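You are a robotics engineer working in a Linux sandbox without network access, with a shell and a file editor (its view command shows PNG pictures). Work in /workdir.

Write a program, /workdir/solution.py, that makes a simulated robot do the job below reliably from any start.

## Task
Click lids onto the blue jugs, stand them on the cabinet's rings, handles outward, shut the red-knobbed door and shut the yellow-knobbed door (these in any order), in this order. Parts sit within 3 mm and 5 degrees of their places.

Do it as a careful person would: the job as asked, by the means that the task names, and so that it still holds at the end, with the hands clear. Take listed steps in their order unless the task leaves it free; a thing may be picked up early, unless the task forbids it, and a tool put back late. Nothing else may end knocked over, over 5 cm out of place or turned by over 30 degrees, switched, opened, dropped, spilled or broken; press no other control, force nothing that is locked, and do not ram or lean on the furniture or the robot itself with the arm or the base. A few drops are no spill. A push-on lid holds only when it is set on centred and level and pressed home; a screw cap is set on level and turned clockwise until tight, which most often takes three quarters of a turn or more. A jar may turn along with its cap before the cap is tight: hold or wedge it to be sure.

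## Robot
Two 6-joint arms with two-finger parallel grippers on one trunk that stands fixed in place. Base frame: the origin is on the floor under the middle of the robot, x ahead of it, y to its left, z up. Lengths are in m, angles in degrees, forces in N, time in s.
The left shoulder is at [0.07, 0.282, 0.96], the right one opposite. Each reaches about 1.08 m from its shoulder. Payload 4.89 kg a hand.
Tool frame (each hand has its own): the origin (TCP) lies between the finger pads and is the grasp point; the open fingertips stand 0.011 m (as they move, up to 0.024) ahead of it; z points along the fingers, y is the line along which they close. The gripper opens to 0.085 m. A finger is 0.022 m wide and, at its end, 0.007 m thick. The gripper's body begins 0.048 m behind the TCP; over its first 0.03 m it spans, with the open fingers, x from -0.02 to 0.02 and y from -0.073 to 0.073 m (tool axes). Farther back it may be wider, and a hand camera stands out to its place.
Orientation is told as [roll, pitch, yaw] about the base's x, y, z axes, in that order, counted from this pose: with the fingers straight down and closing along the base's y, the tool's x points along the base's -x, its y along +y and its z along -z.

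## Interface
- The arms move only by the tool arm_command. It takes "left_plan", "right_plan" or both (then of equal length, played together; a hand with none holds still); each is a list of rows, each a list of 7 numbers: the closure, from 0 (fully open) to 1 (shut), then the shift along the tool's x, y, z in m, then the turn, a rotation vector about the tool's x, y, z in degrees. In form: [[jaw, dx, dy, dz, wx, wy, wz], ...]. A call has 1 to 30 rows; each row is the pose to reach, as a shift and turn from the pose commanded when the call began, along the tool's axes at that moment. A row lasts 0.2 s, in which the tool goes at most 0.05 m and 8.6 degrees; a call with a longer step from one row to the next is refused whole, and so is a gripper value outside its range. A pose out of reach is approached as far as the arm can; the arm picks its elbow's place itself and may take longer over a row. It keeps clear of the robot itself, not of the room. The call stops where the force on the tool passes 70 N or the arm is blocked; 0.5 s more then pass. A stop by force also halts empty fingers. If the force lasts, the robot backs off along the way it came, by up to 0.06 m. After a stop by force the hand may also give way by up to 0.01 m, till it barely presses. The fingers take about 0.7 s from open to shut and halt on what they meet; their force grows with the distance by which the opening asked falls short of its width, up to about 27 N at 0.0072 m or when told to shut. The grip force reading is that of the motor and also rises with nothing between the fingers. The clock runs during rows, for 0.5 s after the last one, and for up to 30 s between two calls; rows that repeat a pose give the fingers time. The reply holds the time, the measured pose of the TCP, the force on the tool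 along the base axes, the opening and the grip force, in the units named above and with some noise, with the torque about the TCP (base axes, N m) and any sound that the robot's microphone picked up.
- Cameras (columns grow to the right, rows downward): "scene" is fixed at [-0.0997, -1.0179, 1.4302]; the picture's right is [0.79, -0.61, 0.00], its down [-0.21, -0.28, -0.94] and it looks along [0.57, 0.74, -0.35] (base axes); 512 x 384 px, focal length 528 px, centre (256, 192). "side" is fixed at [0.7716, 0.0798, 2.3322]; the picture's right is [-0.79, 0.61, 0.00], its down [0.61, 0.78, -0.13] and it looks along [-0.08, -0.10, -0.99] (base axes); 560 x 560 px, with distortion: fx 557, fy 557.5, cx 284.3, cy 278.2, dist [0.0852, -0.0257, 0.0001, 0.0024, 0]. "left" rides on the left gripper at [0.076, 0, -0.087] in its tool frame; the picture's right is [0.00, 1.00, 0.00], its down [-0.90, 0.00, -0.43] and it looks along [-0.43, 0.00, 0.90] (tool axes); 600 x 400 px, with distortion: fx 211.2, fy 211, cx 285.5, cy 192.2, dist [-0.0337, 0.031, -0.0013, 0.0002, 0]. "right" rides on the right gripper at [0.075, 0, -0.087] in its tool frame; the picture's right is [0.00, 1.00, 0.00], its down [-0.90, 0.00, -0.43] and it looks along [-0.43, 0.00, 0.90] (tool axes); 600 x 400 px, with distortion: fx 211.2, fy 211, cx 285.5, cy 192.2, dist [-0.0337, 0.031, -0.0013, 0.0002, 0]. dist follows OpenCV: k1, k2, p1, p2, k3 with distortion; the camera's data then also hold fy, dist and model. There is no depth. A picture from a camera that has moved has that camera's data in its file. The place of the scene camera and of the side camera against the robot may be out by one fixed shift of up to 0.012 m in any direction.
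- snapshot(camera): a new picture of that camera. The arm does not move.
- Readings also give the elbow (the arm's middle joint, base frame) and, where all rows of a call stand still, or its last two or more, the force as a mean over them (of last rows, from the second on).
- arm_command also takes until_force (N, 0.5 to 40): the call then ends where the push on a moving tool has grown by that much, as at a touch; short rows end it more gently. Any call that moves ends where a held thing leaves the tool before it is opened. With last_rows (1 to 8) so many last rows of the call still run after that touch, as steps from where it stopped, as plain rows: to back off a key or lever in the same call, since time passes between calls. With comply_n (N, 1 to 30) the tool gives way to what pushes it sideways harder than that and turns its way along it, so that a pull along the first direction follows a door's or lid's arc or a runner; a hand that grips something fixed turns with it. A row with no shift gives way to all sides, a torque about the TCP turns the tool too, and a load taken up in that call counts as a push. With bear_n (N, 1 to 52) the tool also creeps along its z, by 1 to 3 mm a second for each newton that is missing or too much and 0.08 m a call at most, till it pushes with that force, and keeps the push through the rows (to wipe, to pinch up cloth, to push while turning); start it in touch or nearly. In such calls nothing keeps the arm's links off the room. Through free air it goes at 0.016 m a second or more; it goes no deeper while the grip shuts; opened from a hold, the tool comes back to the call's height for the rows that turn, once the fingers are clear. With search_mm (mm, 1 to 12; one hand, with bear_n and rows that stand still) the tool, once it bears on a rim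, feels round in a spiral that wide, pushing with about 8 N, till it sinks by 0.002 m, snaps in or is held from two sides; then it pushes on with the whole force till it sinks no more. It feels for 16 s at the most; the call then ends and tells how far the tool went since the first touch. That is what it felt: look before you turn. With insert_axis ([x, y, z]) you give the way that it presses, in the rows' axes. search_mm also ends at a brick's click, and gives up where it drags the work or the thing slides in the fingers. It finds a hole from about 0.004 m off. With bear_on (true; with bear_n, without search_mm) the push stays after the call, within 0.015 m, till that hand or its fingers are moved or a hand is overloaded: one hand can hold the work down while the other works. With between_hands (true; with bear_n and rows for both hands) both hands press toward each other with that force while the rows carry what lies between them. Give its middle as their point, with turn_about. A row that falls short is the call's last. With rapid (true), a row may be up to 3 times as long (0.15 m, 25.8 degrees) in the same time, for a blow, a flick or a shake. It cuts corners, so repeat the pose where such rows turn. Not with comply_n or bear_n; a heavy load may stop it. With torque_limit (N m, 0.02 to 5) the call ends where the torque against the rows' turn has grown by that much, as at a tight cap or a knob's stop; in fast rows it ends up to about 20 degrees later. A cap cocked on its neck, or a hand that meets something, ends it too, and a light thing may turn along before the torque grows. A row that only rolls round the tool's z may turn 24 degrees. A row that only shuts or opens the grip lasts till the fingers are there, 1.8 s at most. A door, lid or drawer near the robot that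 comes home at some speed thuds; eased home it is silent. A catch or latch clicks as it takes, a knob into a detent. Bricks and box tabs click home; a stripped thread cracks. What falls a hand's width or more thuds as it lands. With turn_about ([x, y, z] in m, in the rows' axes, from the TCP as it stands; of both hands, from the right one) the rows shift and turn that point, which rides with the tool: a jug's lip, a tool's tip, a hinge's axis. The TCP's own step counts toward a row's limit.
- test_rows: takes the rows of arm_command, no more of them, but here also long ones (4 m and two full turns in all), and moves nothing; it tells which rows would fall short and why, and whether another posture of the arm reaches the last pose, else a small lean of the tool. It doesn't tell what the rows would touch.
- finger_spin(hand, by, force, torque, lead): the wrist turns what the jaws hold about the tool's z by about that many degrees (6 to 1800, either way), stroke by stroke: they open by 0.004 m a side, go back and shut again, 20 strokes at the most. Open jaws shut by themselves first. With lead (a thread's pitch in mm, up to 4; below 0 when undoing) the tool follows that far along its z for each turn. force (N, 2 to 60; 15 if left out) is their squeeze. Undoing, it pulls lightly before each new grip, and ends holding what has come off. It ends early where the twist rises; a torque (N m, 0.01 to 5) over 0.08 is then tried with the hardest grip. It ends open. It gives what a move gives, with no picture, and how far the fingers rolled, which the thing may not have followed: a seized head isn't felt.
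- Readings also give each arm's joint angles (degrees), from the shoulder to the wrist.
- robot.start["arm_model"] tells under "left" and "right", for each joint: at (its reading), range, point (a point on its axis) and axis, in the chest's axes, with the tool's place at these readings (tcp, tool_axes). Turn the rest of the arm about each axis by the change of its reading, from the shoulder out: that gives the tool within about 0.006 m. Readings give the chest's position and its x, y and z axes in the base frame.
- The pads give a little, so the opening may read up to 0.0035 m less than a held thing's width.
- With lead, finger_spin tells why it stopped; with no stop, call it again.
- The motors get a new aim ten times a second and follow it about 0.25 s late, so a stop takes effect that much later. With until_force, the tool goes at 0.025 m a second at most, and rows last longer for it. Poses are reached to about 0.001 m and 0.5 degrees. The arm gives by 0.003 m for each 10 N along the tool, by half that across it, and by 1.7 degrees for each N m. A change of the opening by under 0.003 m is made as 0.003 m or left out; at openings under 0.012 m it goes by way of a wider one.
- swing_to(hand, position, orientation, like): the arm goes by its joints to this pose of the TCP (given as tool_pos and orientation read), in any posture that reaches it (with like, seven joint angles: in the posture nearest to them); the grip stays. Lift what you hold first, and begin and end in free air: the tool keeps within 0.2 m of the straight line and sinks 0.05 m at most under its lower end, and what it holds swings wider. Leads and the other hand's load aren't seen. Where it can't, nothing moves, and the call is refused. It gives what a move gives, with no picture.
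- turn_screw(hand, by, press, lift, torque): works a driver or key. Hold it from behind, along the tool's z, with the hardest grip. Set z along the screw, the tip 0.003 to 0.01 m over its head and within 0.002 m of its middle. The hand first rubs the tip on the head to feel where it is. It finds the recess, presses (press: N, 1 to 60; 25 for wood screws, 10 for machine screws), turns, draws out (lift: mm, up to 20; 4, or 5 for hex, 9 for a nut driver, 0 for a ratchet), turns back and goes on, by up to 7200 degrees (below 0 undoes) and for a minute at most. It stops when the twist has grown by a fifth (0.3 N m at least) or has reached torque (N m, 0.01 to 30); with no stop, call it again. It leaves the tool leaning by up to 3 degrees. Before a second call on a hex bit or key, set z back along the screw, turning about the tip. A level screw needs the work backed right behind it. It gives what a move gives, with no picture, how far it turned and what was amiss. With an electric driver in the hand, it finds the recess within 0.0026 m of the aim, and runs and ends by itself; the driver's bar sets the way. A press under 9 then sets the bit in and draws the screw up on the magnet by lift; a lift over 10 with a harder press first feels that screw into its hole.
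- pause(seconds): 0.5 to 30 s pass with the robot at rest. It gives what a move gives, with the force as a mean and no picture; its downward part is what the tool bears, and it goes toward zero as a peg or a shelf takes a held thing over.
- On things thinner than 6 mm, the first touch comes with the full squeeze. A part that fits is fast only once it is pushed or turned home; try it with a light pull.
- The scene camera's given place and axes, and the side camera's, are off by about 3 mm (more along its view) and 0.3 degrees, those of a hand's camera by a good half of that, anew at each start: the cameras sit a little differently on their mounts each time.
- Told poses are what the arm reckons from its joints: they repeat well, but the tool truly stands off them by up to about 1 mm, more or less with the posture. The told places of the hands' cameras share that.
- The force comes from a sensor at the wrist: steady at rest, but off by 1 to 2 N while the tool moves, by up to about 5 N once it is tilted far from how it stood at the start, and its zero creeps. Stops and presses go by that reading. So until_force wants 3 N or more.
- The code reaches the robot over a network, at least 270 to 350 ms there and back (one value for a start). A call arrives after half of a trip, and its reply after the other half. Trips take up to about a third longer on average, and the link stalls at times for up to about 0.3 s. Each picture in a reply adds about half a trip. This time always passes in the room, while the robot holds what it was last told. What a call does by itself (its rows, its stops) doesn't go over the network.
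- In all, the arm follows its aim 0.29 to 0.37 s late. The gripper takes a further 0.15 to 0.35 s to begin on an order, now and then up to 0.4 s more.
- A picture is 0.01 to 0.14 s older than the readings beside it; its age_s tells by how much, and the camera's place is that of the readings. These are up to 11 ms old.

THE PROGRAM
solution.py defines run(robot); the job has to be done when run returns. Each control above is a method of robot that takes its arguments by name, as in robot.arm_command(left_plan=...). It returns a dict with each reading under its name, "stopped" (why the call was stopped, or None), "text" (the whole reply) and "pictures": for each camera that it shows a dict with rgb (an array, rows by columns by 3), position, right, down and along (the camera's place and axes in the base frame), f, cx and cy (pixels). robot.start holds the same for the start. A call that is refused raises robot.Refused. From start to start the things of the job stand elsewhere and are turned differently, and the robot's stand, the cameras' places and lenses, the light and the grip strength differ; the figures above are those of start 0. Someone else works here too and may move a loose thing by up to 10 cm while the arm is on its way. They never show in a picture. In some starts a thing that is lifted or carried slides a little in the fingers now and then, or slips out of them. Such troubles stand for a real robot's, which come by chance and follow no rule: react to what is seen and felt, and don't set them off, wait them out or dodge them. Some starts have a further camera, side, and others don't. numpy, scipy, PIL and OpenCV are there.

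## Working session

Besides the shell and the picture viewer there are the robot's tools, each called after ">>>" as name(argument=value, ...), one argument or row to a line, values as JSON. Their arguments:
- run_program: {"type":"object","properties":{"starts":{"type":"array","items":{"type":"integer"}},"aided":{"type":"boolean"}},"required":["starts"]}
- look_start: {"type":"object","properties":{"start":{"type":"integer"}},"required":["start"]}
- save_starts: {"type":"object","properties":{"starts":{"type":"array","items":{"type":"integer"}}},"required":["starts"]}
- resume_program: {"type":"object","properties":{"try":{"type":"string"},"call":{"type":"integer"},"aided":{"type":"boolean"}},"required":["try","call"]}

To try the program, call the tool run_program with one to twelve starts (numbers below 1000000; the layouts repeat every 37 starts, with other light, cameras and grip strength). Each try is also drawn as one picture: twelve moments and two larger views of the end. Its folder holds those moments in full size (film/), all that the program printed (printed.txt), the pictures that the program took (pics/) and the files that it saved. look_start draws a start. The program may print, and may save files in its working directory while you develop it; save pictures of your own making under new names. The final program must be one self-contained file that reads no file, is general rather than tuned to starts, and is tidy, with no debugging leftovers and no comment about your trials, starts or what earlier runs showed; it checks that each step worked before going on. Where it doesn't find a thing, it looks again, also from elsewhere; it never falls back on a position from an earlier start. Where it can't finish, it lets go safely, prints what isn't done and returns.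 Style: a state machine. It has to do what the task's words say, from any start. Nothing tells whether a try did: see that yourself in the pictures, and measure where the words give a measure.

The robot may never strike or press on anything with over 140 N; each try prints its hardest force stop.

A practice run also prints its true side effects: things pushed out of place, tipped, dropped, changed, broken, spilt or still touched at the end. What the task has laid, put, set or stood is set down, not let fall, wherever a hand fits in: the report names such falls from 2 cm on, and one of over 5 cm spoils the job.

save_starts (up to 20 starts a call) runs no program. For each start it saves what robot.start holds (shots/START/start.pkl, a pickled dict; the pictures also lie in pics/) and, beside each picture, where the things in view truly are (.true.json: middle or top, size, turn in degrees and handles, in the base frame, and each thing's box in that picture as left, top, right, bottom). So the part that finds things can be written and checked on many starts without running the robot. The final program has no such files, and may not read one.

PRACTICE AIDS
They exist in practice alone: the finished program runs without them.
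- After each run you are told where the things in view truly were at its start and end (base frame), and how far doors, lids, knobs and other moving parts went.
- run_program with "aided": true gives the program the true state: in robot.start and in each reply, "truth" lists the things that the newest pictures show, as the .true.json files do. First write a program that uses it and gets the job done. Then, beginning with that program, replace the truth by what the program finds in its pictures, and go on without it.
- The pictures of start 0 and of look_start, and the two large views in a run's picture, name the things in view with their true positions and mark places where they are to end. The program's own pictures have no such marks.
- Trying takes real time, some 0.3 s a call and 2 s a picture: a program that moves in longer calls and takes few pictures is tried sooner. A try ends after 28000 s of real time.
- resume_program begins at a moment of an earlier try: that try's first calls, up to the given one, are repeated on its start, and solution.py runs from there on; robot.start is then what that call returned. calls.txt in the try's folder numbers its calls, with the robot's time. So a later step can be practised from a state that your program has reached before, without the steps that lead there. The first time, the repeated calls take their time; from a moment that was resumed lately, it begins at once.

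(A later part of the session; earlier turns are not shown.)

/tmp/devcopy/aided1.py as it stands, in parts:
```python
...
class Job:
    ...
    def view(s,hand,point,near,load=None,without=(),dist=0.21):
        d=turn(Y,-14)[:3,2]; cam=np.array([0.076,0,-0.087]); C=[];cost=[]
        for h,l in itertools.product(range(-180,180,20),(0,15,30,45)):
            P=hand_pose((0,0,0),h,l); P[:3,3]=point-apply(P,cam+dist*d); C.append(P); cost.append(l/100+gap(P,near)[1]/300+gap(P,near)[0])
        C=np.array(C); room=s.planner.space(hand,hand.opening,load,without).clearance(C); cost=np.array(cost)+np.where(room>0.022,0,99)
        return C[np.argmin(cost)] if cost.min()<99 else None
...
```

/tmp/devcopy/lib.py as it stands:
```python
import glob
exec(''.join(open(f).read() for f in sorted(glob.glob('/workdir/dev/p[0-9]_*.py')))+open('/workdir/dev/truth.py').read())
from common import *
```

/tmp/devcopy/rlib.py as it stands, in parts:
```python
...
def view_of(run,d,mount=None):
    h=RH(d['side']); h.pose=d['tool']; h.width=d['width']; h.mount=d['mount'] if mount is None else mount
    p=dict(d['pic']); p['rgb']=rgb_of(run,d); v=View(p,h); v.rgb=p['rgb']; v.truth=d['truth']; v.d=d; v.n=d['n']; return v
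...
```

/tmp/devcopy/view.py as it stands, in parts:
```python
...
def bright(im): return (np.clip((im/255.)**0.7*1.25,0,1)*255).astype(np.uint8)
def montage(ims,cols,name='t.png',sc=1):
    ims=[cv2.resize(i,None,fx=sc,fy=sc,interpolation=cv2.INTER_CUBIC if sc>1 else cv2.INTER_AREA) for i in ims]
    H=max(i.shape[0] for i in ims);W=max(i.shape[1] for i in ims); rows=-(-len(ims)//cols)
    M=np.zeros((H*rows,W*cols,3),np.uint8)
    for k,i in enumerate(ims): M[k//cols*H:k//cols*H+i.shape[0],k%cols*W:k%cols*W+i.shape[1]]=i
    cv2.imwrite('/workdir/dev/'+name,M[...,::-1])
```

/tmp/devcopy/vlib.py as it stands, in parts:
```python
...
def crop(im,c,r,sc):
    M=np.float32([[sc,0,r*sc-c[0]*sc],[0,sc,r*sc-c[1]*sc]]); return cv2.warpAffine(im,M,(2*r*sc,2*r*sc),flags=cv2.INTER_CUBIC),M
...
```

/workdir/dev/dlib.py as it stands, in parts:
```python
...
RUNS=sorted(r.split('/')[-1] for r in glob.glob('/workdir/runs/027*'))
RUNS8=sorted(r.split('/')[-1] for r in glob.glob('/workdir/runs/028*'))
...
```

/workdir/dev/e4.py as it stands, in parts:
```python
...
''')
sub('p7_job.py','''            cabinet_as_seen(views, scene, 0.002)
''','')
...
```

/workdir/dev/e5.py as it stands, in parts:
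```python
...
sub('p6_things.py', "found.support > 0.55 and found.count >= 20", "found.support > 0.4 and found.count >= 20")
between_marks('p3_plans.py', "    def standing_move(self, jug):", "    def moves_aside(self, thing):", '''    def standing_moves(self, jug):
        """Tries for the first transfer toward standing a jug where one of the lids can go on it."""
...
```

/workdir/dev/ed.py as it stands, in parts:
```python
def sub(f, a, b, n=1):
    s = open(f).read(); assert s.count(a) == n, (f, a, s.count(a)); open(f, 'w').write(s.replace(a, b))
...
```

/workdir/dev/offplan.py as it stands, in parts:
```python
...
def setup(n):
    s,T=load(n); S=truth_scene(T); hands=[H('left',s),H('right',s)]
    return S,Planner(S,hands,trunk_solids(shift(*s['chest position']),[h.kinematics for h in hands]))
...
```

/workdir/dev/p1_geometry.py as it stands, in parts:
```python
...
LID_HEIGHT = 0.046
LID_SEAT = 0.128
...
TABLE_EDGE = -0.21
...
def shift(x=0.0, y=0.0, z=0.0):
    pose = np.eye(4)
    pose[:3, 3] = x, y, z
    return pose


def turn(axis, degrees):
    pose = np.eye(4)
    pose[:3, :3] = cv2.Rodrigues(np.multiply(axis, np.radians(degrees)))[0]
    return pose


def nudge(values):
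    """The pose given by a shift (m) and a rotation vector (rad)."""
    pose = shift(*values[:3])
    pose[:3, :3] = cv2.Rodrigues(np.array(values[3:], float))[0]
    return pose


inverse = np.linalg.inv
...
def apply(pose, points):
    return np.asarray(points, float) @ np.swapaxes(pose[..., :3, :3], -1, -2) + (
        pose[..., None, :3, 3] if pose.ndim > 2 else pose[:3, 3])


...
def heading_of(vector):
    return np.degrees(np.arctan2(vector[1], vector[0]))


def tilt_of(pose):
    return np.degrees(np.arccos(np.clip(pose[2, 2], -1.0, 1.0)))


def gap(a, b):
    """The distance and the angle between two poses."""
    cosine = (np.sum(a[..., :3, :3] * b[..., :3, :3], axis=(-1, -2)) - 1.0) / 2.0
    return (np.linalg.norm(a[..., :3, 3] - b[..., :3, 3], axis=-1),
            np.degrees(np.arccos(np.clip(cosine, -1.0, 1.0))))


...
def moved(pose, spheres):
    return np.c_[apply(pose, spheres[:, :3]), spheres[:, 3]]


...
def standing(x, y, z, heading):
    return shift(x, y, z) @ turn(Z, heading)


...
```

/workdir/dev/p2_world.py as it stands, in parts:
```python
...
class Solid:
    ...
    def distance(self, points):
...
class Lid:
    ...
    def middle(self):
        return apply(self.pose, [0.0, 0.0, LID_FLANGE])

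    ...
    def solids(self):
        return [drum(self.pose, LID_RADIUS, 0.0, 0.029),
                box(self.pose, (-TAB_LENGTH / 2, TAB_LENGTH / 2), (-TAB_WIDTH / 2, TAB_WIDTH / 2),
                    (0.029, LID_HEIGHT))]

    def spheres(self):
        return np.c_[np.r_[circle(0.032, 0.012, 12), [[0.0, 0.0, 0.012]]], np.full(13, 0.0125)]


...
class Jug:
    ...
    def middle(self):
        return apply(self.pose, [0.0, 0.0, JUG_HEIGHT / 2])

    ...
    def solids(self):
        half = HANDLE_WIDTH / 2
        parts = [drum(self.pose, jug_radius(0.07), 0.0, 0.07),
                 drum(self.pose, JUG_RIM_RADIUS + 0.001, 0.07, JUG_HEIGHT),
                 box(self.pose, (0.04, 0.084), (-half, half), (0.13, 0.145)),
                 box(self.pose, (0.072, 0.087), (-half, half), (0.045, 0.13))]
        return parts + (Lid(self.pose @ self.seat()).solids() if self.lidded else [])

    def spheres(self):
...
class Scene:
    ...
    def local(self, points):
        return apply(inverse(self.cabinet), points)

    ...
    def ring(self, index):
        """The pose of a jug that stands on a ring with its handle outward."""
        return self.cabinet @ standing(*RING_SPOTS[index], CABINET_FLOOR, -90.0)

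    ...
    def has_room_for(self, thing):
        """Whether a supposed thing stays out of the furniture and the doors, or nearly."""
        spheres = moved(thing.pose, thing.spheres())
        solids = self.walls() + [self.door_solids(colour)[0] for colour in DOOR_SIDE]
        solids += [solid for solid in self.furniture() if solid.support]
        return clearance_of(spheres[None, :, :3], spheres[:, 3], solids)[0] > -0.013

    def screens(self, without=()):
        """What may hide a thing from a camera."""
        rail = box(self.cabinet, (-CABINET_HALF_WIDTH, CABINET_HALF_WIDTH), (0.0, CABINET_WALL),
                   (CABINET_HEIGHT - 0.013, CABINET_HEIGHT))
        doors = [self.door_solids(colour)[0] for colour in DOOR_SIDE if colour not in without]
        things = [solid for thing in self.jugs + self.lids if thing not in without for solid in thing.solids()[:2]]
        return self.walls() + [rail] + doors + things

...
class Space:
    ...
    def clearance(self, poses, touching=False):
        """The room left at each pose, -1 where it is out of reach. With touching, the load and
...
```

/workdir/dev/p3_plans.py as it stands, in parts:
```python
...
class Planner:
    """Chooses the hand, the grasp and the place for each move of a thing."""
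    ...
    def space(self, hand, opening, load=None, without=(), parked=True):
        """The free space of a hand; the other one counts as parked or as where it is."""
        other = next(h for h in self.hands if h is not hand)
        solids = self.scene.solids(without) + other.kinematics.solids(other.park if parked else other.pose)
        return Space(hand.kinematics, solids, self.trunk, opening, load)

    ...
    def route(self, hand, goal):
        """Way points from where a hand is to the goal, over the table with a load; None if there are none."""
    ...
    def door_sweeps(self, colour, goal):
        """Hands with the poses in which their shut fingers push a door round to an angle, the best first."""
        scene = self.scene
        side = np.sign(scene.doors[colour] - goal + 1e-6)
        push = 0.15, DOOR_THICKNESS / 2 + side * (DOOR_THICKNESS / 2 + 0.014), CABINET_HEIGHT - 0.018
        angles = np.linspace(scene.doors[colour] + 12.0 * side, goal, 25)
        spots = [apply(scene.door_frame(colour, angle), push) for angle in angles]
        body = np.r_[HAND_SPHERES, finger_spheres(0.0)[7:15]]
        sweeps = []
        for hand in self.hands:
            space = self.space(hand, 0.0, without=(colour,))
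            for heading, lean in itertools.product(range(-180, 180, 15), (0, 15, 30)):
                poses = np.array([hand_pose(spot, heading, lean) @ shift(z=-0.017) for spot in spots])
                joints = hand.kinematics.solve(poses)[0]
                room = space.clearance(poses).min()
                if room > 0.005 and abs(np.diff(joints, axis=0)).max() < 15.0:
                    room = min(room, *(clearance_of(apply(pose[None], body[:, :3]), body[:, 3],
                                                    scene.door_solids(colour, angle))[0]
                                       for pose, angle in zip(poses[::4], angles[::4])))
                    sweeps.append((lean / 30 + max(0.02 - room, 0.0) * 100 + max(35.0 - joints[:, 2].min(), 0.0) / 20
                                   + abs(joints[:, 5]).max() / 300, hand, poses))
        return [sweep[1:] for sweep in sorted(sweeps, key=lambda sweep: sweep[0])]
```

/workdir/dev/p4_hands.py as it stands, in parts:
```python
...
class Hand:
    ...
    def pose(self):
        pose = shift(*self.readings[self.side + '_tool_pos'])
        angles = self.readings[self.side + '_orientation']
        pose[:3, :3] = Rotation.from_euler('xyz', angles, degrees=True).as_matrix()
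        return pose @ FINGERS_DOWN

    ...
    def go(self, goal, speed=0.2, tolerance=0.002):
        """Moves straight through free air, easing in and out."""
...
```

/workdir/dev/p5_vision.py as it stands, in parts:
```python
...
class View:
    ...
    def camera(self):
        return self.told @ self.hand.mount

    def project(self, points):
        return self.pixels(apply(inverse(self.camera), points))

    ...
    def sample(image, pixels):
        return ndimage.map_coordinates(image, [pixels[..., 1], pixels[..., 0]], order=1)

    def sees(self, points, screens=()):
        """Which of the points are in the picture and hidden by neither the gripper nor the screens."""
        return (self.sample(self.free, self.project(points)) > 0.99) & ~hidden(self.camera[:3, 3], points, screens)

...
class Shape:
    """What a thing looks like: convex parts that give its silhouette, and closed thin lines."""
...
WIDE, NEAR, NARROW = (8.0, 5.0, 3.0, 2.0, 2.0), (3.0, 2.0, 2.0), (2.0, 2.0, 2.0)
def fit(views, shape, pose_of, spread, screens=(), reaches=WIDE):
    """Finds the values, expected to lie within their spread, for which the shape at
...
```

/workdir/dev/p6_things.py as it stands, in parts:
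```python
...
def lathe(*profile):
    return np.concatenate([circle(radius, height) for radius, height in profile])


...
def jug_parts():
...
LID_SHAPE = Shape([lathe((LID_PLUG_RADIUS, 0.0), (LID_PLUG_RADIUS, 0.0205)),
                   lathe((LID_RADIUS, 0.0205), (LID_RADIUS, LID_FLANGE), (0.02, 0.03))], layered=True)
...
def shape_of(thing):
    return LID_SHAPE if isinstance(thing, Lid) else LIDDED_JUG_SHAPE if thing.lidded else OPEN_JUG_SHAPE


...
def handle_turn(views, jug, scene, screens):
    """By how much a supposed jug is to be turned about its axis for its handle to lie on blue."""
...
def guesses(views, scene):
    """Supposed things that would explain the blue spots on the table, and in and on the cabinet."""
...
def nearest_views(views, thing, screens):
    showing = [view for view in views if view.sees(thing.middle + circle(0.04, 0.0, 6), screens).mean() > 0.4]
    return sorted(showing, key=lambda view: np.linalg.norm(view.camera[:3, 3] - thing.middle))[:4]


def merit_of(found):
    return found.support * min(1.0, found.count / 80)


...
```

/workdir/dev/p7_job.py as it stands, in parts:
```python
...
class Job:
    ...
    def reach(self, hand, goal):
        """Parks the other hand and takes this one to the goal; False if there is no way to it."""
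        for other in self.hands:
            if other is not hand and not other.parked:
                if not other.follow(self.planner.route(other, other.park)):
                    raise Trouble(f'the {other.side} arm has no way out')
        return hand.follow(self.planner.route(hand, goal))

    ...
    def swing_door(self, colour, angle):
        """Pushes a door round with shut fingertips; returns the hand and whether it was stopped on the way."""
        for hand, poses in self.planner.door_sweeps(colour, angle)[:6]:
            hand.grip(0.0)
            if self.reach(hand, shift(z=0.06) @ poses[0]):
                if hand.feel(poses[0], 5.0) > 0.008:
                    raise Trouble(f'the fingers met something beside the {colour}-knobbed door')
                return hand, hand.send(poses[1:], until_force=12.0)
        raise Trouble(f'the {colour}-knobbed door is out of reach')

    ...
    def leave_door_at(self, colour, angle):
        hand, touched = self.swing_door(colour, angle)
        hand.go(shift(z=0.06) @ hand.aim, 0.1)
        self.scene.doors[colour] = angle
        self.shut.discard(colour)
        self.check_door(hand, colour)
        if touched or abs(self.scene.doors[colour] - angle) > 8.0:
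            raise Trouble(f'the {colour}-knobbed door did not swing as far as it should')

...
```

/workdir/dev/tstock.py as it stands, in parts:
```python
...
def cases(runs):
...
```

```bash
cd /workdir/dev; cat > q36.py <<'E'
from offplan import *
np.set_printoptions(precision=3,suppress=True,linewidth=200)
for n in (21,22,17):
    S,P=setup(n); S.lids=[]
    for k,j in enumerate(S.jugs): j.pose=S.ring(k); j.tab=0.0; j.clicked=j.placed=True
    S.doors['red']=0.0
    print(n,S.cabinet[:3,3])
    for a in (108,110,112,113,114,116,118,120):
        S.doors['yellow']=a; sw=P.door_sweeps('yellow',0.0)
        out=[]
        for h,p in sw[:6]:
            r=P.space(h,0.0).route(h.park,shift(z=0.06)@p[0]); out.append('%s h%.0f l%.0f %s %.3f'%(h.side[0],heading_of(-p[0][:3,0]),180-tilt_of(p[0]),r and len(r),P.space(h,0.0).clearance((shift(z=0.06)@p[0])[None])[0]))
        print(a,len(sw),out)
E
python q36.py
```

```text
21 [ 0.779 -0.019  0.722]
108 49 ['r h45 l0 1 0.049', 'r h30 l0 1 0.048', 'r h15 l0 1 0.048', 'r h60 l0 1 0.050', 'r h-0 l0 1 0.049', 'r h75 l0 1 0.049']
110 48 ['r h45 l0 1 0.049', 'r h30 l0 1 0.048', 'r h15 l0 1 0.048', 'r h60 l0 1 0.050', 'r h-0 l0 1 0.049', 'r h75 l0 1 0.049']
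112 47 ['r h45 l0 1 0.049', 'r h30 l0 1 0.048', 'r h15 l0 1 0.048', 'r h60 l0 1 0.049', 'r h-0 l0 1 0.049', 'r h75 l0 1 0.049']
113 46 ['r h45 l0 None -1.000', 'r h30 l0 None -1.000', 'r h15 l0 None -1.000', 'r h60 l0 None -1.000', 'r h-0 l0 None -1.000', 'r h75 l0 None -1.000']
114 46 ['r h45 l0 None -1.000', 'r h30 l0 None -1.000', 'r h15 l0 None -1.000', 'r h60 l0 None -1.000', 'r h-0 l0 None -1.000', 'r h15 l15 1 0.048']
116 46 ['r h45 l0 None -1.000', 'r h30 l0 None -1.000', 'r h15 l15 1 0.048', 'r h-0 l15 1 0.048', 'r h15 l0 None -1.000', 'r h30 l15 1 0.048']
118 44 ['r h15 l15 1 0.048', 'r h-0 l15 1 0.048', 'r h30 l15 1 0.048', 'r h-15 l15 1 0.049', 'r h45 l0 None -1.000', 'r h45 l15 1 0.048']
120 44 ['r h15 l15 1 0.048', 'r h-0 l15 1 0.049', 'r h30 l15 1 0.048', 'r h-15 l15 1 0.049', 'r h45 l15 1 0.048', 'r h60 l15 1 0.048']
22 [ 0.779 -0.019  0.722]
108 49 ['r h45 l0 1 0.049', 'r h30 l0 1 0.048', 'r h15 l0 1 0.048', 'r h60 l0 1 0.050', 'r h-0 l0 1 0.049', 'r h75 l0 1 0.049']
110 48 ['r h45 l0 1 0.049', 'r h30 l0 1 0.048', 'r h15 l0 1 0.048', 'r h60 l0 1 0.050', 'r h-0 l0 1 0.049', 'r h75 l0 1 0.049']
112 46 ['r h45 l0 1 0.049', 'r h30 l0 1 0.048', 'r h15 l0 1 0.048', 'r h60 l0 1 0.049', 'r h-0 l0 1 0.049', 'r h75 l0 1 0.049']
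113 46 ['r h45 l0 None -1.000', 'r h30 l0 None -1.000', 'r h15 l0 None -1.000', 'r h60 l0 None -1.000', 'r h-0 l0 None -1.000', 'r h75 l0 None -1.000']
114 46 ['r h45 l0 None -1.000', 'r h30 l0 None -1.000', 'r h15 l0 None -1.000', 'r h60 l0 None -1.000', 'r h-0 l0 None -1.000', 'r h15 l15 1 0.048']
116 46 ['r h45 l0 None -1.000', 'r h30 l0 None -1.000', 'r h15 l15 1 0.048', 'r h-0 l15 1 0.048', 'r h15 l0 None -1.000', 'r h30 l15 1 0.048']
118 44 ['r h15 l15 1 0.048', 'r h-0 l15 1 0.048', 'r h30 l15 1 0.048', 'r h-15 l15 1 0.049', 'r h45 l0 None -1.000', 'r h45 l15 1 0.048']
120 44 ['r h15 l15 1 0.048', 'r h-0 l15 1 0.049', 'r h30 l15 1 0.048', 'r h-15 l15 1 0.049', 'r h45 l15 1 0.048', 'r h60 l15 1 0.048']
17 [ 0.779 -0.02   0.722]
108 49 ['r h45 l0 1 0.049', 'r h30 l0 1 0.048', 'r h15 l0 1 0.048', 'r h60 l0 1 0.050', 'r h-0 l0 1 0.049', 'r h75 l0 1 0.049']
110 48 ['r h45 l0 1 0.049', 'r h30 l0 1 0.048', 'r h15 l0 1 0.048', 'r h60 l0 1 0.050', 'r h-0 l0 1 0.049', 'r h75 l0 1 0.049']
112 46 ['r h45 l0 1 0.049', 'r h30 l0 1 0.048', 'r h15 l0 1 0.048', 'r h60 l0 1 0.049', 'r h-0 l0 1 0.049', 'r h75 l0 1 0.049']
113 46 ['r h45 l0 None -1.000', 'r h30 l0 None -1.000', 'r h15 l0 None -1.000', 'r h60 l0 None -1.000', 'r h-0 l0 None -1.000', 'r h75 l0 None -1.000']
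114 46 ['r h45 l0 None -1.000', 'r h30 l0 None -1.000', 'r h15 l0 None -1.000', 'r h60 l0 None -1.000', 'r h-0 l0 None -1.000', 'r h15 l15 1 0.048']
116 46 ['r h45 l0 None -1.000', 'r h30 l0 None -1.000', 'r h15 l15 1 0.048', 'r h-0 l15 1 0.048', 'r h15 l0 None -1.000', 'r h30 l15 1 0.048']
118 44 ['r h15 l15 1 0.048', 'r h-0 l15 1 0.048', 'r h30 l15 1 0.048', 'r h-15 l15 1 0.049', 'r h45 l0 None -1.000', 'r h45 l15 1 0.048']
120 44 ['r h15 l15 1 0.048', 'r h-0 l15 1 0.049', 'r h30 l15 1 0.048', 'r h-15 l15 1 0.049', 'r h45 l15 1 0.048', 'r h60 l15 1 0.048']
```

```bash
cd /workdir/dev; cat ed.py
cat > q37.py <<'E'
from tstock import *
ims=[]
for run,k,g,S,truth,new in cases(RUNS):
    for t in new:
        if not isinstance(t,Lid): continue
        V=[view_of(run,d) for d in g]; S.jugs,S.lids=[],[]
        near=nearest_views(V,t,S.screens())
        print(run[-2:],k,g[0]['n'],len(V),S.local(t.middle).round(3),'%.0f'%tilt_of(t.pose),len(near),[round(float(np.linalg.norm(v.camera[:3,3]-t.middle)),2) for v in near])
        for v in near[:2]:
            c=v.project(t.middle[None])[0]; r=int(211*0.075/np.linalg.norm(v.camera[:3,3]-t.middle))
            im=cv2.resize(crop(bright(v.rgb),c,r,4)[0],(160,160),interpolation=cv2.INTER_AREA); cv2.putText(im,'%s.%d t%.0f'%(run[-2:],k,tilt_of(t.pose)),(2,12),0,0.4,(255,255,0),1); ims.append(im)
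montage(ims,8)
E
python q37.py
```

```text
def sub(f, a, b, n=1):
    s = open(f).read(); assert s.count(a) == n, (f, a, s.count(a)); open(f, 'w').write(s.replace(a, b))
def between_marks(f, a, b, new):
    s = open(f).read(); i = s.index(a); j = s.index(b, i); open(f, 'w').write(s[:i] + new + s[j:])
38 4 160 8 [-0.11 -0.08  0.05] 1 4 [0.41, 0.45, 0.49, 0.53]
38 5 196 10 [-0.2  -0.13  0.04] 78 4 [0.3, 0.3, 0.36, 0.46]
39 1 59 10 [ 0.07 -0.07  0.04] 77 4 [0.3, 0.3, 0.46, 0.47]
39 2 98 12 [ 0.17 -0.06  0.04] 14 4 [0.3, 0.3, 0.39, 0.4]
39 2 98 12 [-0.04 -0.08  0.04] 77 4 [0.3, 0.3, 0.33, 0.45]
41 2 93 10 [-0.15 -0.05  0.04] 114 4 [0.3, 0.3, 0.44, 0.48]
41 3 135 10 [-0.14 -0.04  0.04] 116 4 [0.3, 0.3, 0.45, 0.49]
41 4 177 10 [-0.13 -0.01  0.03] 12 4 [0.3, 0.3, 0.46, 0.51]
42 1 59 8 [-0.12 -0.08  0.05] 1 3 [0.45, 0.49, 0.58]
43 5 203 10 [0.29 0.02 0.02] 153 4 [0.3, 0.3, 0.45, 0.46]
44 1 61 10 [-0.27  0.    0.02] 180 4 [0.3, 0.3, 0.45, 0.5]
46 3 130 10 [-0.08 -0.12  0.04] 20 4 [0.3, 0.3, 0.43, 0.44]
46 4 171 10 [-0.09 -0.05  0.05] 5 4 [0.3, 0.3, 0.43, 0.47]
47 3 132 10 [-0.3  -0.02  0.17] 49 4 [0.3, 0.3, 0.31, 0.39]
49 4 170 10 [-0.33 -0.01  0.04] 79 4 [0.3, 0.3, 0.45, 0.45]
49 5 211 10 [ 0.02 -0.08  0.04] 38 4 [0.3, 0.3, 0.46, 0.47]
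```

View /workdir/dev/t.png

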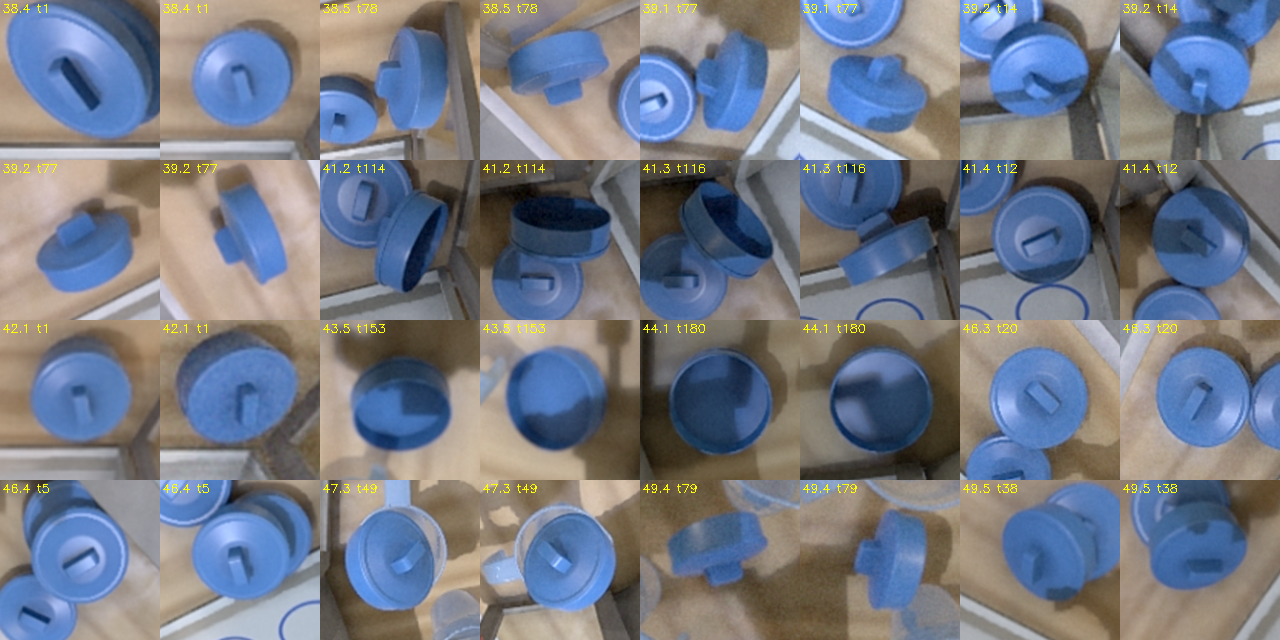

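```bash
cd /workdir/dev; cat > e7.py <<'E'
from ed import *
# door sweeps: the hover poses count too
sub('p3_plans.py', """                room = space.clearance(poses).min()
                if room > 0.005 and""", """                room = space.clearance(np.r_[poses, shift(z=self.WAY_IN) @ poses[[0, -1]]]).min()
                if room > 0.005 and""")
sub('p7_job.py', "door_sweeps(colour, angle)[:6]:", "door_sweeps(colour, angle)[:10]:")
sub('p7_job.py', "self.reach(hand, shift(z=0.06) @ poses[0])", "self.reach(hand, shift(z=Planner.WAY_IN) @ poses[0])")
sub('p7_job.py', "hand.go(shift(z=0.06) @ hand.aim, 0.1)", "hand.go(shift(z=Planner.WAY_IN) @ hand.aim, 0.1)", 2)
E
python e7.py; cat > q38.py <<'E'
from tstock import *
TUMBLED = Shape(LID_SHAPE.parts + [lathe((0.011, 0.03), (0.011, LID_HEIGHT))])
def deep_blue_spots(views, scene):
    points = apply(scene.cabinet, np.moveaxis(np.mgrid[-0.8:0.8:0.015, TABLE_EDGE:0.27:0.015, -0.005:0.2:0.015], 0, -1))
    screens = scene.screens()
    seen = np.array([view.sees(points, screens) for view in views])
    blue = seen & [view.sample(view.blue, view.project(points)) > 0.28 for view in views]
    share = blue.sum(axis=0) / (seen.sum(axis=0) + 0.5)
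    for thing in scene.lids + scene.jugs:
        share *= np.min([solid.distance(points) for solid in thing.solids()], axis=0) > 0.005
    mass = ndimage.gaussian_filter(share ** 4, 1.0)
    peaks = np.argwhere((mass == ndimage.maximum_filter(mass, 7)) & (mass > 0.03))
    peaks = peaks[np.argsort(-mass[tuple(peaks.T)])]
    return points[tuple(peaks.T)], mass[tuple(peaks.T)]
if __name__=='__main__':
  for run,k,g,S,truth,new in cases(RUNS+RUNS8):
    V=[view_of(run,d) for d in g]
    if not new: continue
    S.jugs=[t for t in truth if isinstance(t,Jug) and t not in new]; S.lids=[t for t in truth if isinstance(t,Lid) and t not in new]
    t0=time.time(); P,M=deep_blue_spots(V,S); dt=time.time()-t0
    C=[t.middle-0.004*t.pose[:3,2] if isinstance(t,Lid) else apply(t.pose,[0,0,LID_SEAT+0.022]) for t in new]
    print(run[-2:],k,len(V),'%.1fs'%dt,[(t.name,int(tilt_of(t.pose))) for t in new],' '.join('%.2f:d%.0f'%(m,1000*min(np.linalg.norm(p-c) for c in C)) for p,m in zip(P[:5],M)),flush=True)
E
OMP_NUM_THREADS=1 python q38.py
```

```text
38 4 8 0.2s [('lid', 0)] 0.44:d12 0.21:d263
38 5 10 0.2s [('lid', 78)] 0.51:d14 0.30:d85 0.13:d336
39 1 10 0.2s [('lid', 77)] 0.65:d15 0.32:d93 0.26:d218
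39 2 12 0.2s [('lid', 14), ('lid', 77)] 0.67:d17 0.61:d15
41 2 10 0.2s [('lid', 114)] 0.41:d14 0.23:d278 0.13:d281 0.04:d463
41 3 10 0.2s [('lid', 116)] 0.40:d17 0.05:d477
41 4 10 0.2s [('lid', 11)] 0.62:d27 0.03:d465
42 1 8 0.2s [('lid', 0)] 0.43:d17 0.22:d256 0.09:d249 0.04:d527
43 5 10 0.2s [('lid', 152)] 0.63:d16 0.19:d226 0.16:d597
44 1 10 0.2s [('lid', 180)] 0.58:d20 0.31:d432 0.29:d215 0.05:d373
46 3 10 0.2s [('lid', 20)] 0.65:d8 0.34:d177 0.05:d623
46 4 10 0.2s [('lid', 4)] 0.53:d12 0.06:d498
47 3 10 0.2s [('lid', 49)] 0.49:d29 0.21:d454 0.07:d417 0.05:d100 0.04:d379
49 4 10 0.2s [('lid', 79)] 0.41:d13 0.29:d440 0.22:d346 0.17:d369 0.16:d422
49 5 10 0.2s [('lid', 38)] 0.57:d26 0.08:d379
55 1 10 0.2s [('jug', 92)] 0.27:d680 0.22:d542 0.19:d612
56 1 10 0.2s [('jug', 93)] 0.29:d645 0.24:d615 0.22:d547 0.03:d243
56 2 10 0.2s [('jug', 98)] 0.28:d535 0.06:d552
56 3 10 0.2s [('jug', 85)] 0.10:d27
58 1 28 0.5s [('jug', 81)] 0.30:d167 0.16:d209
58 2 30 0.5s [('jug', 93)] 0.27:d100 0.19:d139 0.18:d14
59 1 24 0.4s [('jug', 17)] 0.52:d7 0.24:d230 0.13:d345
61 1 10 0.2s [('jug', 92)] 0.32:d432 0.26:d694 0.04:d252
61 3 12 0.2s [('jug', 85), ('jug', 85)] 0.21:d730 0.10:d25 0.04:d750
62 2 10 0.2s [('jug', 85)] 0.26:d605 0.26:d122 0.07:d26 0.04:d213 0.03:d783
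63 1 18 0.3s [('jug', 96)] 0.30:d399 0.22:d624
63 2 10 0.2s [('jug', 94)] 0.25:d491
64 1 12 0.2s [('jug', 86), ('jug', 85), ('jug', 86)] 0.31:d542 0.23:d531 0.22:d448
64 2 10 0.2s [('jug', 86)] 0.29:d587 0.24:d564 0.21:d483
64 3 12 0.2s [('jug', 86), ('jug', 86)] 0.22:d502
67 1 10 0.2s [('jug', 84)] 0.31:d280 0.26:d195 0.19:d318
```

```bash
cd /workdir/dev; cat > q39.py <<'E'
from q38 import *
LOOSE=(14.0,10.0,7.0,5.0,3.0,2.0)
def fit_loosely(views, shape, pose, middle, screens, reaches=LOOSE):
    centre = shift(*middle)
    return fit(views, shape, lambda values, _: centre @ nudge(values) @ inverse(centre) @ pose, [0.01]*3+[0.25]*3, screens, reaches)
def tumbled_lid(views, point, screens):
    seeds = [standing(*point, heading) @ turn(Y, tilt) @ shift(z=-0.018) for tilt, step in ((10,360),(40, 90), (80, 45), (120, 60), (155, 90),(179,360)) for heading in range(0, 360, step)]
    fits = [fit_loosely(views, TUMBLED, seed, point, screens) for seed in seeds]
    fits=sorted(fits,key=lambda f:-merit_of(f))
    return sorted([fit_loosely(views,TUMBLED,f.pose,point,screens,WIDE) for f in fits[:6]],key=lambda f:-merit_of(f))
if __name__=='__main__':
  for run,k,g,S,truth,new in cases(RUNS[int(sys.argv[1])::2]):
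    V=[view_of(run,d) for d in g]
    if not new: continue
    S.jugs=[t for t in truth if isinstance(t,Jug) and t not in new]; S.lids=[t for t in truth if isinstance(t,Lid) and t not in new]
    P,M=deep_blue_spots(V,S); scr=S.screens()
    for p,m in zip(P[:3],M):
        if m<0.2: continue
        t0=time.time(); near=nearest_views(V,Lid(shift(*p)),scr); F=tumbled_lid(near,p,scr)
        t=min(new,key=lambda t:np.linalg.norm(t.middle-p))
        print(run[-2:],k,len(near),'%.1fs m%.2f'%(time.time()-t0,m),'t%.0f'%tilt_of(t.pose),' '.join('%.2f:d%.0f,a%.0f'%(merit_of(f),1000*np.linalg.norm(Lid(f.pose).middle-t.middle),np.degrees(np.arccos(min(1,f.pose[:3,2]@t.pose[:3,2])))) for f in F),flush=True)
E
export OMP_NUM_THREADS=1; python q39.py 0 > o1.txt & python q39.py 1 > o2.txt; wait; cat o1.txt o2.txt
```

```text
38 4 4 1.3s m0.44 t1 0.69:d1,a1 0.69:d1,a1 0.69:d1,a1 0.63:d14,a163 0.63:d13,a162 0.63:d13,a162
38 4 4 1.3s m0.21 t1 0.83:d241,a2 0.83:d241,a2 0.83:d241,a2 0.65:d245,a178 0.64:d246,a160 0.61:d245,a166
38 5 4 1.3s m0.51 t78 0.74:d1,a1 0.73:d1,a1 0.73:d1,a1 0.63:d24,a179 0.63:d24,a179 0.40:d28,a123
38 5 4 1.3s m0.30 t78 0.82:d105,a78 0.82:d105,a78 0.82:d105,a78 0.75:d106,a109 0.67:d107,a74 0.63:d113,a102
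41 2 4 1.3s m0.41 t114 0.75:d2,a1 0.75:d2,a1 0.75:d1,a1 0.47:d15,a166 0.45:d14,a166 0.42:d16,a135
41 2 4 1.3s m0.23 t114 0.65:d282,a65 0.65:d282,a65 0.64:d282,a65 0.57:d280,a75 0.57:d283,a104 0.56:d283,a105
41 3 4 1.2s m0.40 t116 0.76:d1,a2 0.76:d1,a2 0.76:d1,a2 0.63:d24,a178 0.62:d24,a178 0.62:d24,a178
41 4 4 1.2s m0.62 t12 0.78:d2,a1 0.78:d2,a1 0.77:d16,a158 0.77:d16,a159 0.77:d2,a1 0.77:d16,a159
43 5 4 1.4s m0.63 t153 0.77:d1,a3 0.77:d1,a3 0.76:d1,a3 0.67:d20,a180 0.67:d21,a179 0.62:d5,a34
46 3 4 1.4s m0.65 t20 0.86:d1,a2 0.86:d1,a2 0.86:d1,a2 0.86:d1,a2 0.86:d1,a2 0.86:d1,a2
46 3 3 1.0s m0.34 t20 0.91:d195,a21 0.91:d195,a21 0.91:d195,a22 0.91:d195,a22 0.76:d197,a158 0.76:d197,a158
46 4 4 1.3s m0.53 t5 0.76:d2,a1 0.76:d2,a1 0.76:d2,a1 0.76:d2,a1 0.75:d2,a1 0.64:d14,a161
49 4 4 1.3s m0.41 t79 0.79:d0,a2 0.79:d1,a2 0.78:d0,a2 0.58:d18,a166 0.58:d18,a167 0.45:d9,a29
49 4 4 1.5s m0.29 t79 0.76:d450,a82 0.76:d450,a82 0.76:d450,a81 0.75:d450,a81 0.70:d449,a120 0.67:d452,a92
49 4 4 1.4s m0.22 t79 0.78:d343,a79 0.78:d343,a79 0.78:d343,a79 0.77:d343,a79 0.70:d345,a99 0.70:d345,a98
49 5 4 1.4s m0.57 t38 0.80:d2,a2 0.66:d25,a178 0.66:d26,a178 0.65:d25,a178 0.44:d7,a30 0.42:d24,a102
39 1 4 1.3s m0.65 t77 0.82:d2,a1 0.82:d1,a1 0.82:d1,a1 0.82:d2,a1 0.66:d24,a179 0.66:d24,a179
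39 1 4 1.3s m0.32 t77 0.86:d75,a78 0.86:d75,a77 0.86:d75,a77 0.86:d75,a77 0.81:d78,a112 0.80:d82,a96
39 1 4 1.3s m0.26 t77 0.83:d217,a78 0.83:d217,a78 0.83:d217,a78 0.83:d217,a78 0.69:d220,a97 0.68:d220,a97
39 2 4 1.3s m0.67 t14 0.72:d2,a2 0.72:d2,a2 0.72:d2,a2 0.72:d2,a2 0.57:d21,a176 0.57:d21,a176
39 2 4 1.3s m0.61 t77 0.74:d3,a2 0.74:d3,a2 0.73:d3,a2 0.73:d3,a2 0.73:d3,a2 0.58:d24,a179
42 1 4 1.3s m0.43 t1 0.66:d16,a164 0.64:d13,a17 0.63:d5,a8 0.60:d11,a46 0.60:d12,a46 0.60:d11,a47
42 1 4 1.3s m0.22 t1 0.79:d252,a2 0.78:d252,a2 0.78:d252,a2 0.78:d252,a2 0.70:d256,a177 0.69:d256,a177
44 1 4 1.3s m0.58 t180 0.94:d1,a3 0.94:d1,a3 0.94:d1,a3 0.93:d1,a3 0.89:d15,a170 0.89:d15,a167
44 1 4 1.3s m0.31 t180 0.81:d422,a177 0.81:d422,a177 0.81:d422,a177 0.75:d424,a6 0.73:d424,a6 0.73:d424,a6
44 1 3 1.0s m0.29 t180 0.84:d187,a172 0.83:d187,a172 0.83:d187,a172 0.81:d191,a14 0.81:d191,a13 0.80:d191,a13
47 3 4 1.3s m0.49 t49 0.83:d2,a1 0.83:d2,a1 0.83:d2,a1 0.83:d2,a1 0.75:d24,a178 0.75:d24,a178
47 3 4 1.2s m0.21 t49 0.83:d460,a48 0.83:d460,a48 0.82:d460,a48 0.82:d460,a48 0.82:d460,a48 0.73:d468,a132
```

```bash
cd /workdir/dev; cat > q40.py <<'E'
from q39 import *
BODY=Shape(jug_parts()[:2], haze=0.5)
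def overlap(a,b):
    p,q=moved(a.pose,a.spheres()),moved(b.pose,b.spheres())
    return -(cdist(p[:,:3],q[:,:3])-p[:,3:]-q[:,3]).min()
if __name__=='__main__':
  print([len(p) for p in jug_parts()][:5],[ (p.min(0).round(3),p.max(0).round(3)) for p in jug_parts()[:3]])
  for run,k,g,S,truth,new in cases(RUNS8[int(sys.argv[1])::2]):
    V=[view_of(run,d) for d in g]
    S.jugs=[t for t in truth if isinstance(t,Jug) and t not in new]; S.lids=[t for t in truth if isinstance(t,Lid) and t not in new]
    if len(S.jugs)==3: continue
    scr=S.screens(); t0=time.time(); out=[]; n=0
    for jug in guesses(V,S):
        if not isinstance(jug,Jug) or any(overlap(jug,o)>0.035 for o in S.jugs): continue
        near=nearest_views(V,jug,scr); n+=1
        f=fit_loosely(near,BODY,jug.pose,jug.middle,scr); m0=merit_of(f)
        if m0<0.25: continue
        pose=f.pose@turn(Z,handle_turn(near,Jug(f.pose),S,scr))
        f,tab=max(((fit_loosely(near,shape_of(Jug(pose,tab)),pose,Jug(pose).middle,scr,WIDE),tab) for tab in (None,0.0)),key=lambda p:merit_of(p[0]))
        j=Jug(f.pose,tab)
        if any(overlap(j,o)>0.012 for o in S.jugs+S.lids) or not S.has_room_for(j): continue
        t=min([t for t in new if isinstance(t,Jug)],key=lambda t:np.linalg.norm(t.middle-j.middle),default=None)
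        out.append((merit_of(f),'%.2f/%.2f%s'%(merit_of(f),m0,'+'*j.lidded)+(':d%.0f,a%.0f'%(1000*np.linalg.norm(j.middle-t.middle),gap(j.pose,t.pose)[1]) if t else ':-')))
    print(run[-2:],k,len(V),n,'%.0fs'%(time.time()-t0),[int(tilt_of(t.pose)) for t in new],' '.join(o[1] for o in sorted(out)[::-1][:7]),flush=True)
E
export OMP_NUM_THREADS=1; python q40.py 0 > o1.txt & python q40.py 1 > o2.txt; wait; cat o1.txt o2.txt; sed -n 1,16p p6_things.py; tail -12 p5_vision.py
```

```text
[144, 168, 16, 16, 16] [(array([-0.04, -0.04,  0.  ]), array([0.04, 0.04, 0.12])), (array([-0.05, -0.04,  0.12]), array([0.04, 0.04, 0.15])), (array([ 0.04, -0.01,  0.13]), array([0.07, 0.01, 0.14]))]
56 1 10 61 10s [93] 0.78/0.57+:d2,a1 0.78/0.57+:d2,a1 0.78/0.34+:d2,a1 0.49/0.28+:d11,a174 0.45/0.46+:d11,a179 0.45/0.47+:d11,a179 0.45/0.51+:d431,a31
56 2 10 59 9s [98] 0.80/0.69+:d2,a2 0.80/0.67+:d2,a2 0.53/0.48+:d11,a174 0.27/0.26+:d315,a180
56 3 10 58 10s [85] 0.77/0.34+:d2,a1 0.77/0.64+:d2,a1 0.77/0.67+:d2,a1 0.43/0.50+:d13,a178 0.42/0.42+:d1048,a139 0.37/0.39+:d504,a148 0.34/0.33+:d341,a71
58 1 28 51 13s [81] 0.38/0.43+:d31,a2 0.38/0.44+:d31,a2 0.38/0.44+:d31,a2 0.34/0.32+:d46,a59 0.34/0.34+:d315,a172 0.28/0.26+:d38,a175 0.28/0.29+:d52,a157
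58 2 30 50 14s [93] 0.69/0.58+:d2,a2 0.69/0.57+:d2,a2 0.66/0.60+:d3,a1 0.37/0.35+:d314,a168 0.35/0.38+:d13,a154 0.34/0.34+:d316,a37 0.34/0.31+:d87,a168
61 1 10 59 9s [92] 0.78/0.37+:d1,a1 0.78/0.52+:d1,a1 0.78/0.60+:d1,a1 0.41/0.38+:d355,a132 0.35/0.30+:d297,a177 0.32/0.30+:d505,a62 0.30/0.26+:d406,a105
61 3 12 65 11s [85, 85] 0.76/0.64+:d1,a0 0.76/0.64+:d1,a0 0.73/0.58+:d2,a1 0.73/0.57+:d2,a1 0.73/0.52+:d2,a1 0.50/0.39+:d2,a7 0.38/0.28+:d340,a119
63 1 18 59 13s [96] 0.75/0.34+:d1,a1 0.75/0.62+:d1,a1 0.75/0.64+:d1,a1 0.45/0.41+:d12,a171 0.43/0.43+:d684,a150 0.43/0.40+:d675,a149 0.39/0.37+:d698,a77
63 2 10 58 14s [94] 0.81/0.59+:d3,a0 0.81/0.59+:d3,a0 0.63/0.37+:d3,a130 0.44/0.41+:d229,a155 0.37/0.49+:d471,a134 0.34/0.42+:d215,a169 0.32/0.26+:d267,a174
66 2 9 59 13s [] 0.41/0.34+:- 0.37/0.35+:- 0.36/0.31+:- 0.35/0.28+:- 0.34/0.27+:- 0.34/0.27+:- 0.33/0.30+:-
[144, 168, 16, 16, 16] [(array([-0.04, -0.04,  0.  ]), array([0.04, 0.04, 0.12])), (array([-0.05, -0.04,  0.12]), array([0.04, 0.04, 0.15])), (array([ 0.04, -0.01,  0.13]), array([0.07, 0.01, 0.14]))]
55 1 10 58 12s [92] 0.78/0.41+:d2,a1 0.78/0.66+:d2,a1 0.78/0.64+:d2,a1 0.51/0.46+:d12,a173 0.35/0.31+:d464,a172 0.35/0.37+:d345,a158 0.33/0.36+:d315,a154
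55 3 9 55 12s [] 0.39/0.44+:- 0.39/0.34+:- 0.38/0.35+:- 0.37/0.37+:- 0.37/0.38+:- 0.37/0.29+:- 0.37/0.42+:-
57 2 9 57 9s [] 0.36/0.40+:- 0.34/0.35+:- 0.34/0.37+:- 0.33/0.38+:- 0.32/0.32+:- 0.25/0.29+:-
59 1 24 51 13s [17] 0.74/0.68+:d2,a1 0.44/0.35+:d622,a173 0.44/0.32+:d634,a142 0.44/0.40+:d638,a172 0.34/0.30+:d139,a74 0.23/0.25+:d348,a82 0.23/0.25+:d270,a150
62 2 10 59 11s [85] 0.79/0.41+:d3,a1 0.78/0.53+:d2,a1 0.54/0.50+:d4,a122 0.48/0.42+:d12,a173 0.47/0.41+:d669,a170 0.45/0.32+:d908,a147 0.44/0.40+:d1032,a175
64 1 12 65 16s [86, 85, 86] 0.73/0.60+:d1,a1 0.73/0.53+:d1,a1 0.69/0.28:d12,a2 0.69/0.71:d12,a2 0.69/0.71:d12,a2 0.38/0.36+:d329,a179 0.36/0.27+:d242,a139
64 2 10 60 12s [86] 0.65/0.66+:d16,a158 0.63/0.65+:d16,a8 0.40/0.31+:d330,a33 0.37/0.31+:d341,a176 0.36/0.29+:d297,a164 0.34/0.40+:d375,a131 0.31/0.32+:d345,a165
64 3 12 63 15s [86, 86] 0.69/0.63:d12,a4 0.65/0.70:d13,a4 0.38/0.38+:d371,a178 0.35/0.26+:d302,a11 0.33/0.39+:d399,a130 0.32/0.25+:d371,a166 0.31/0.26:d370,a33
67 1 10 68 13s [84] 0.79/0.63+:d2,a1 0.79/0.62+:d2,a1 0.79/0.61+:d2,a1 0.79/0.61+:d2,a1 0.50/0.30+:d2,a7 0.43/0.38+:d12,a171 0.43/0.38+:d12,a171
67 2 25 36 11s [] 0.42/0.33+:- 0.38/0.41+:- 0.37/0.41+:- 0.33/0.29+:- 0.32/0.29+:- 0.32/0.26+:- 0.31/0.40+:-


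# --------------------------------------------------------------------------- finding jugs and lids


def lathe(*profile):
    return np.concatenate([circle(radius, height) for radius, height in profile])


def mouth(radius, height):
    """A circle drawn out to a spout opposite the handle."""
    points = circle(1.0, 0.0, 72)
    off_spout = np.degrees(np.arccos(-points[:, 0]))
    return points * (radius + 0.0045 * np.maximum(1.0 - off_spout / 30.0, 0.0) ** 1.5)[:, None] + height * Z


        pose = slid(scene.cabinet, values)
        if view is None:
            return pose
        first = 4 + 6 * hands.index(view.hand)
        return view.camera @ inverse(view.camera @ nudge(values[first:first + 6])) @ pose

    found = fit(views, RINGS, pose_of, [0.01, 0.01, 0.01, 0.03] + ([0.0008] * 3 + [0.0013] * 3) * len(hands),
                scene.screens(), (5.0, 3.0, 2.0, 2.0))
    scene.cabinet = found.pose
    for hand, values in zip(hands, found.values[4:].reshape(-1, 6)):
        hand.mount = hand.mount @ nudge(values)
    return found
```

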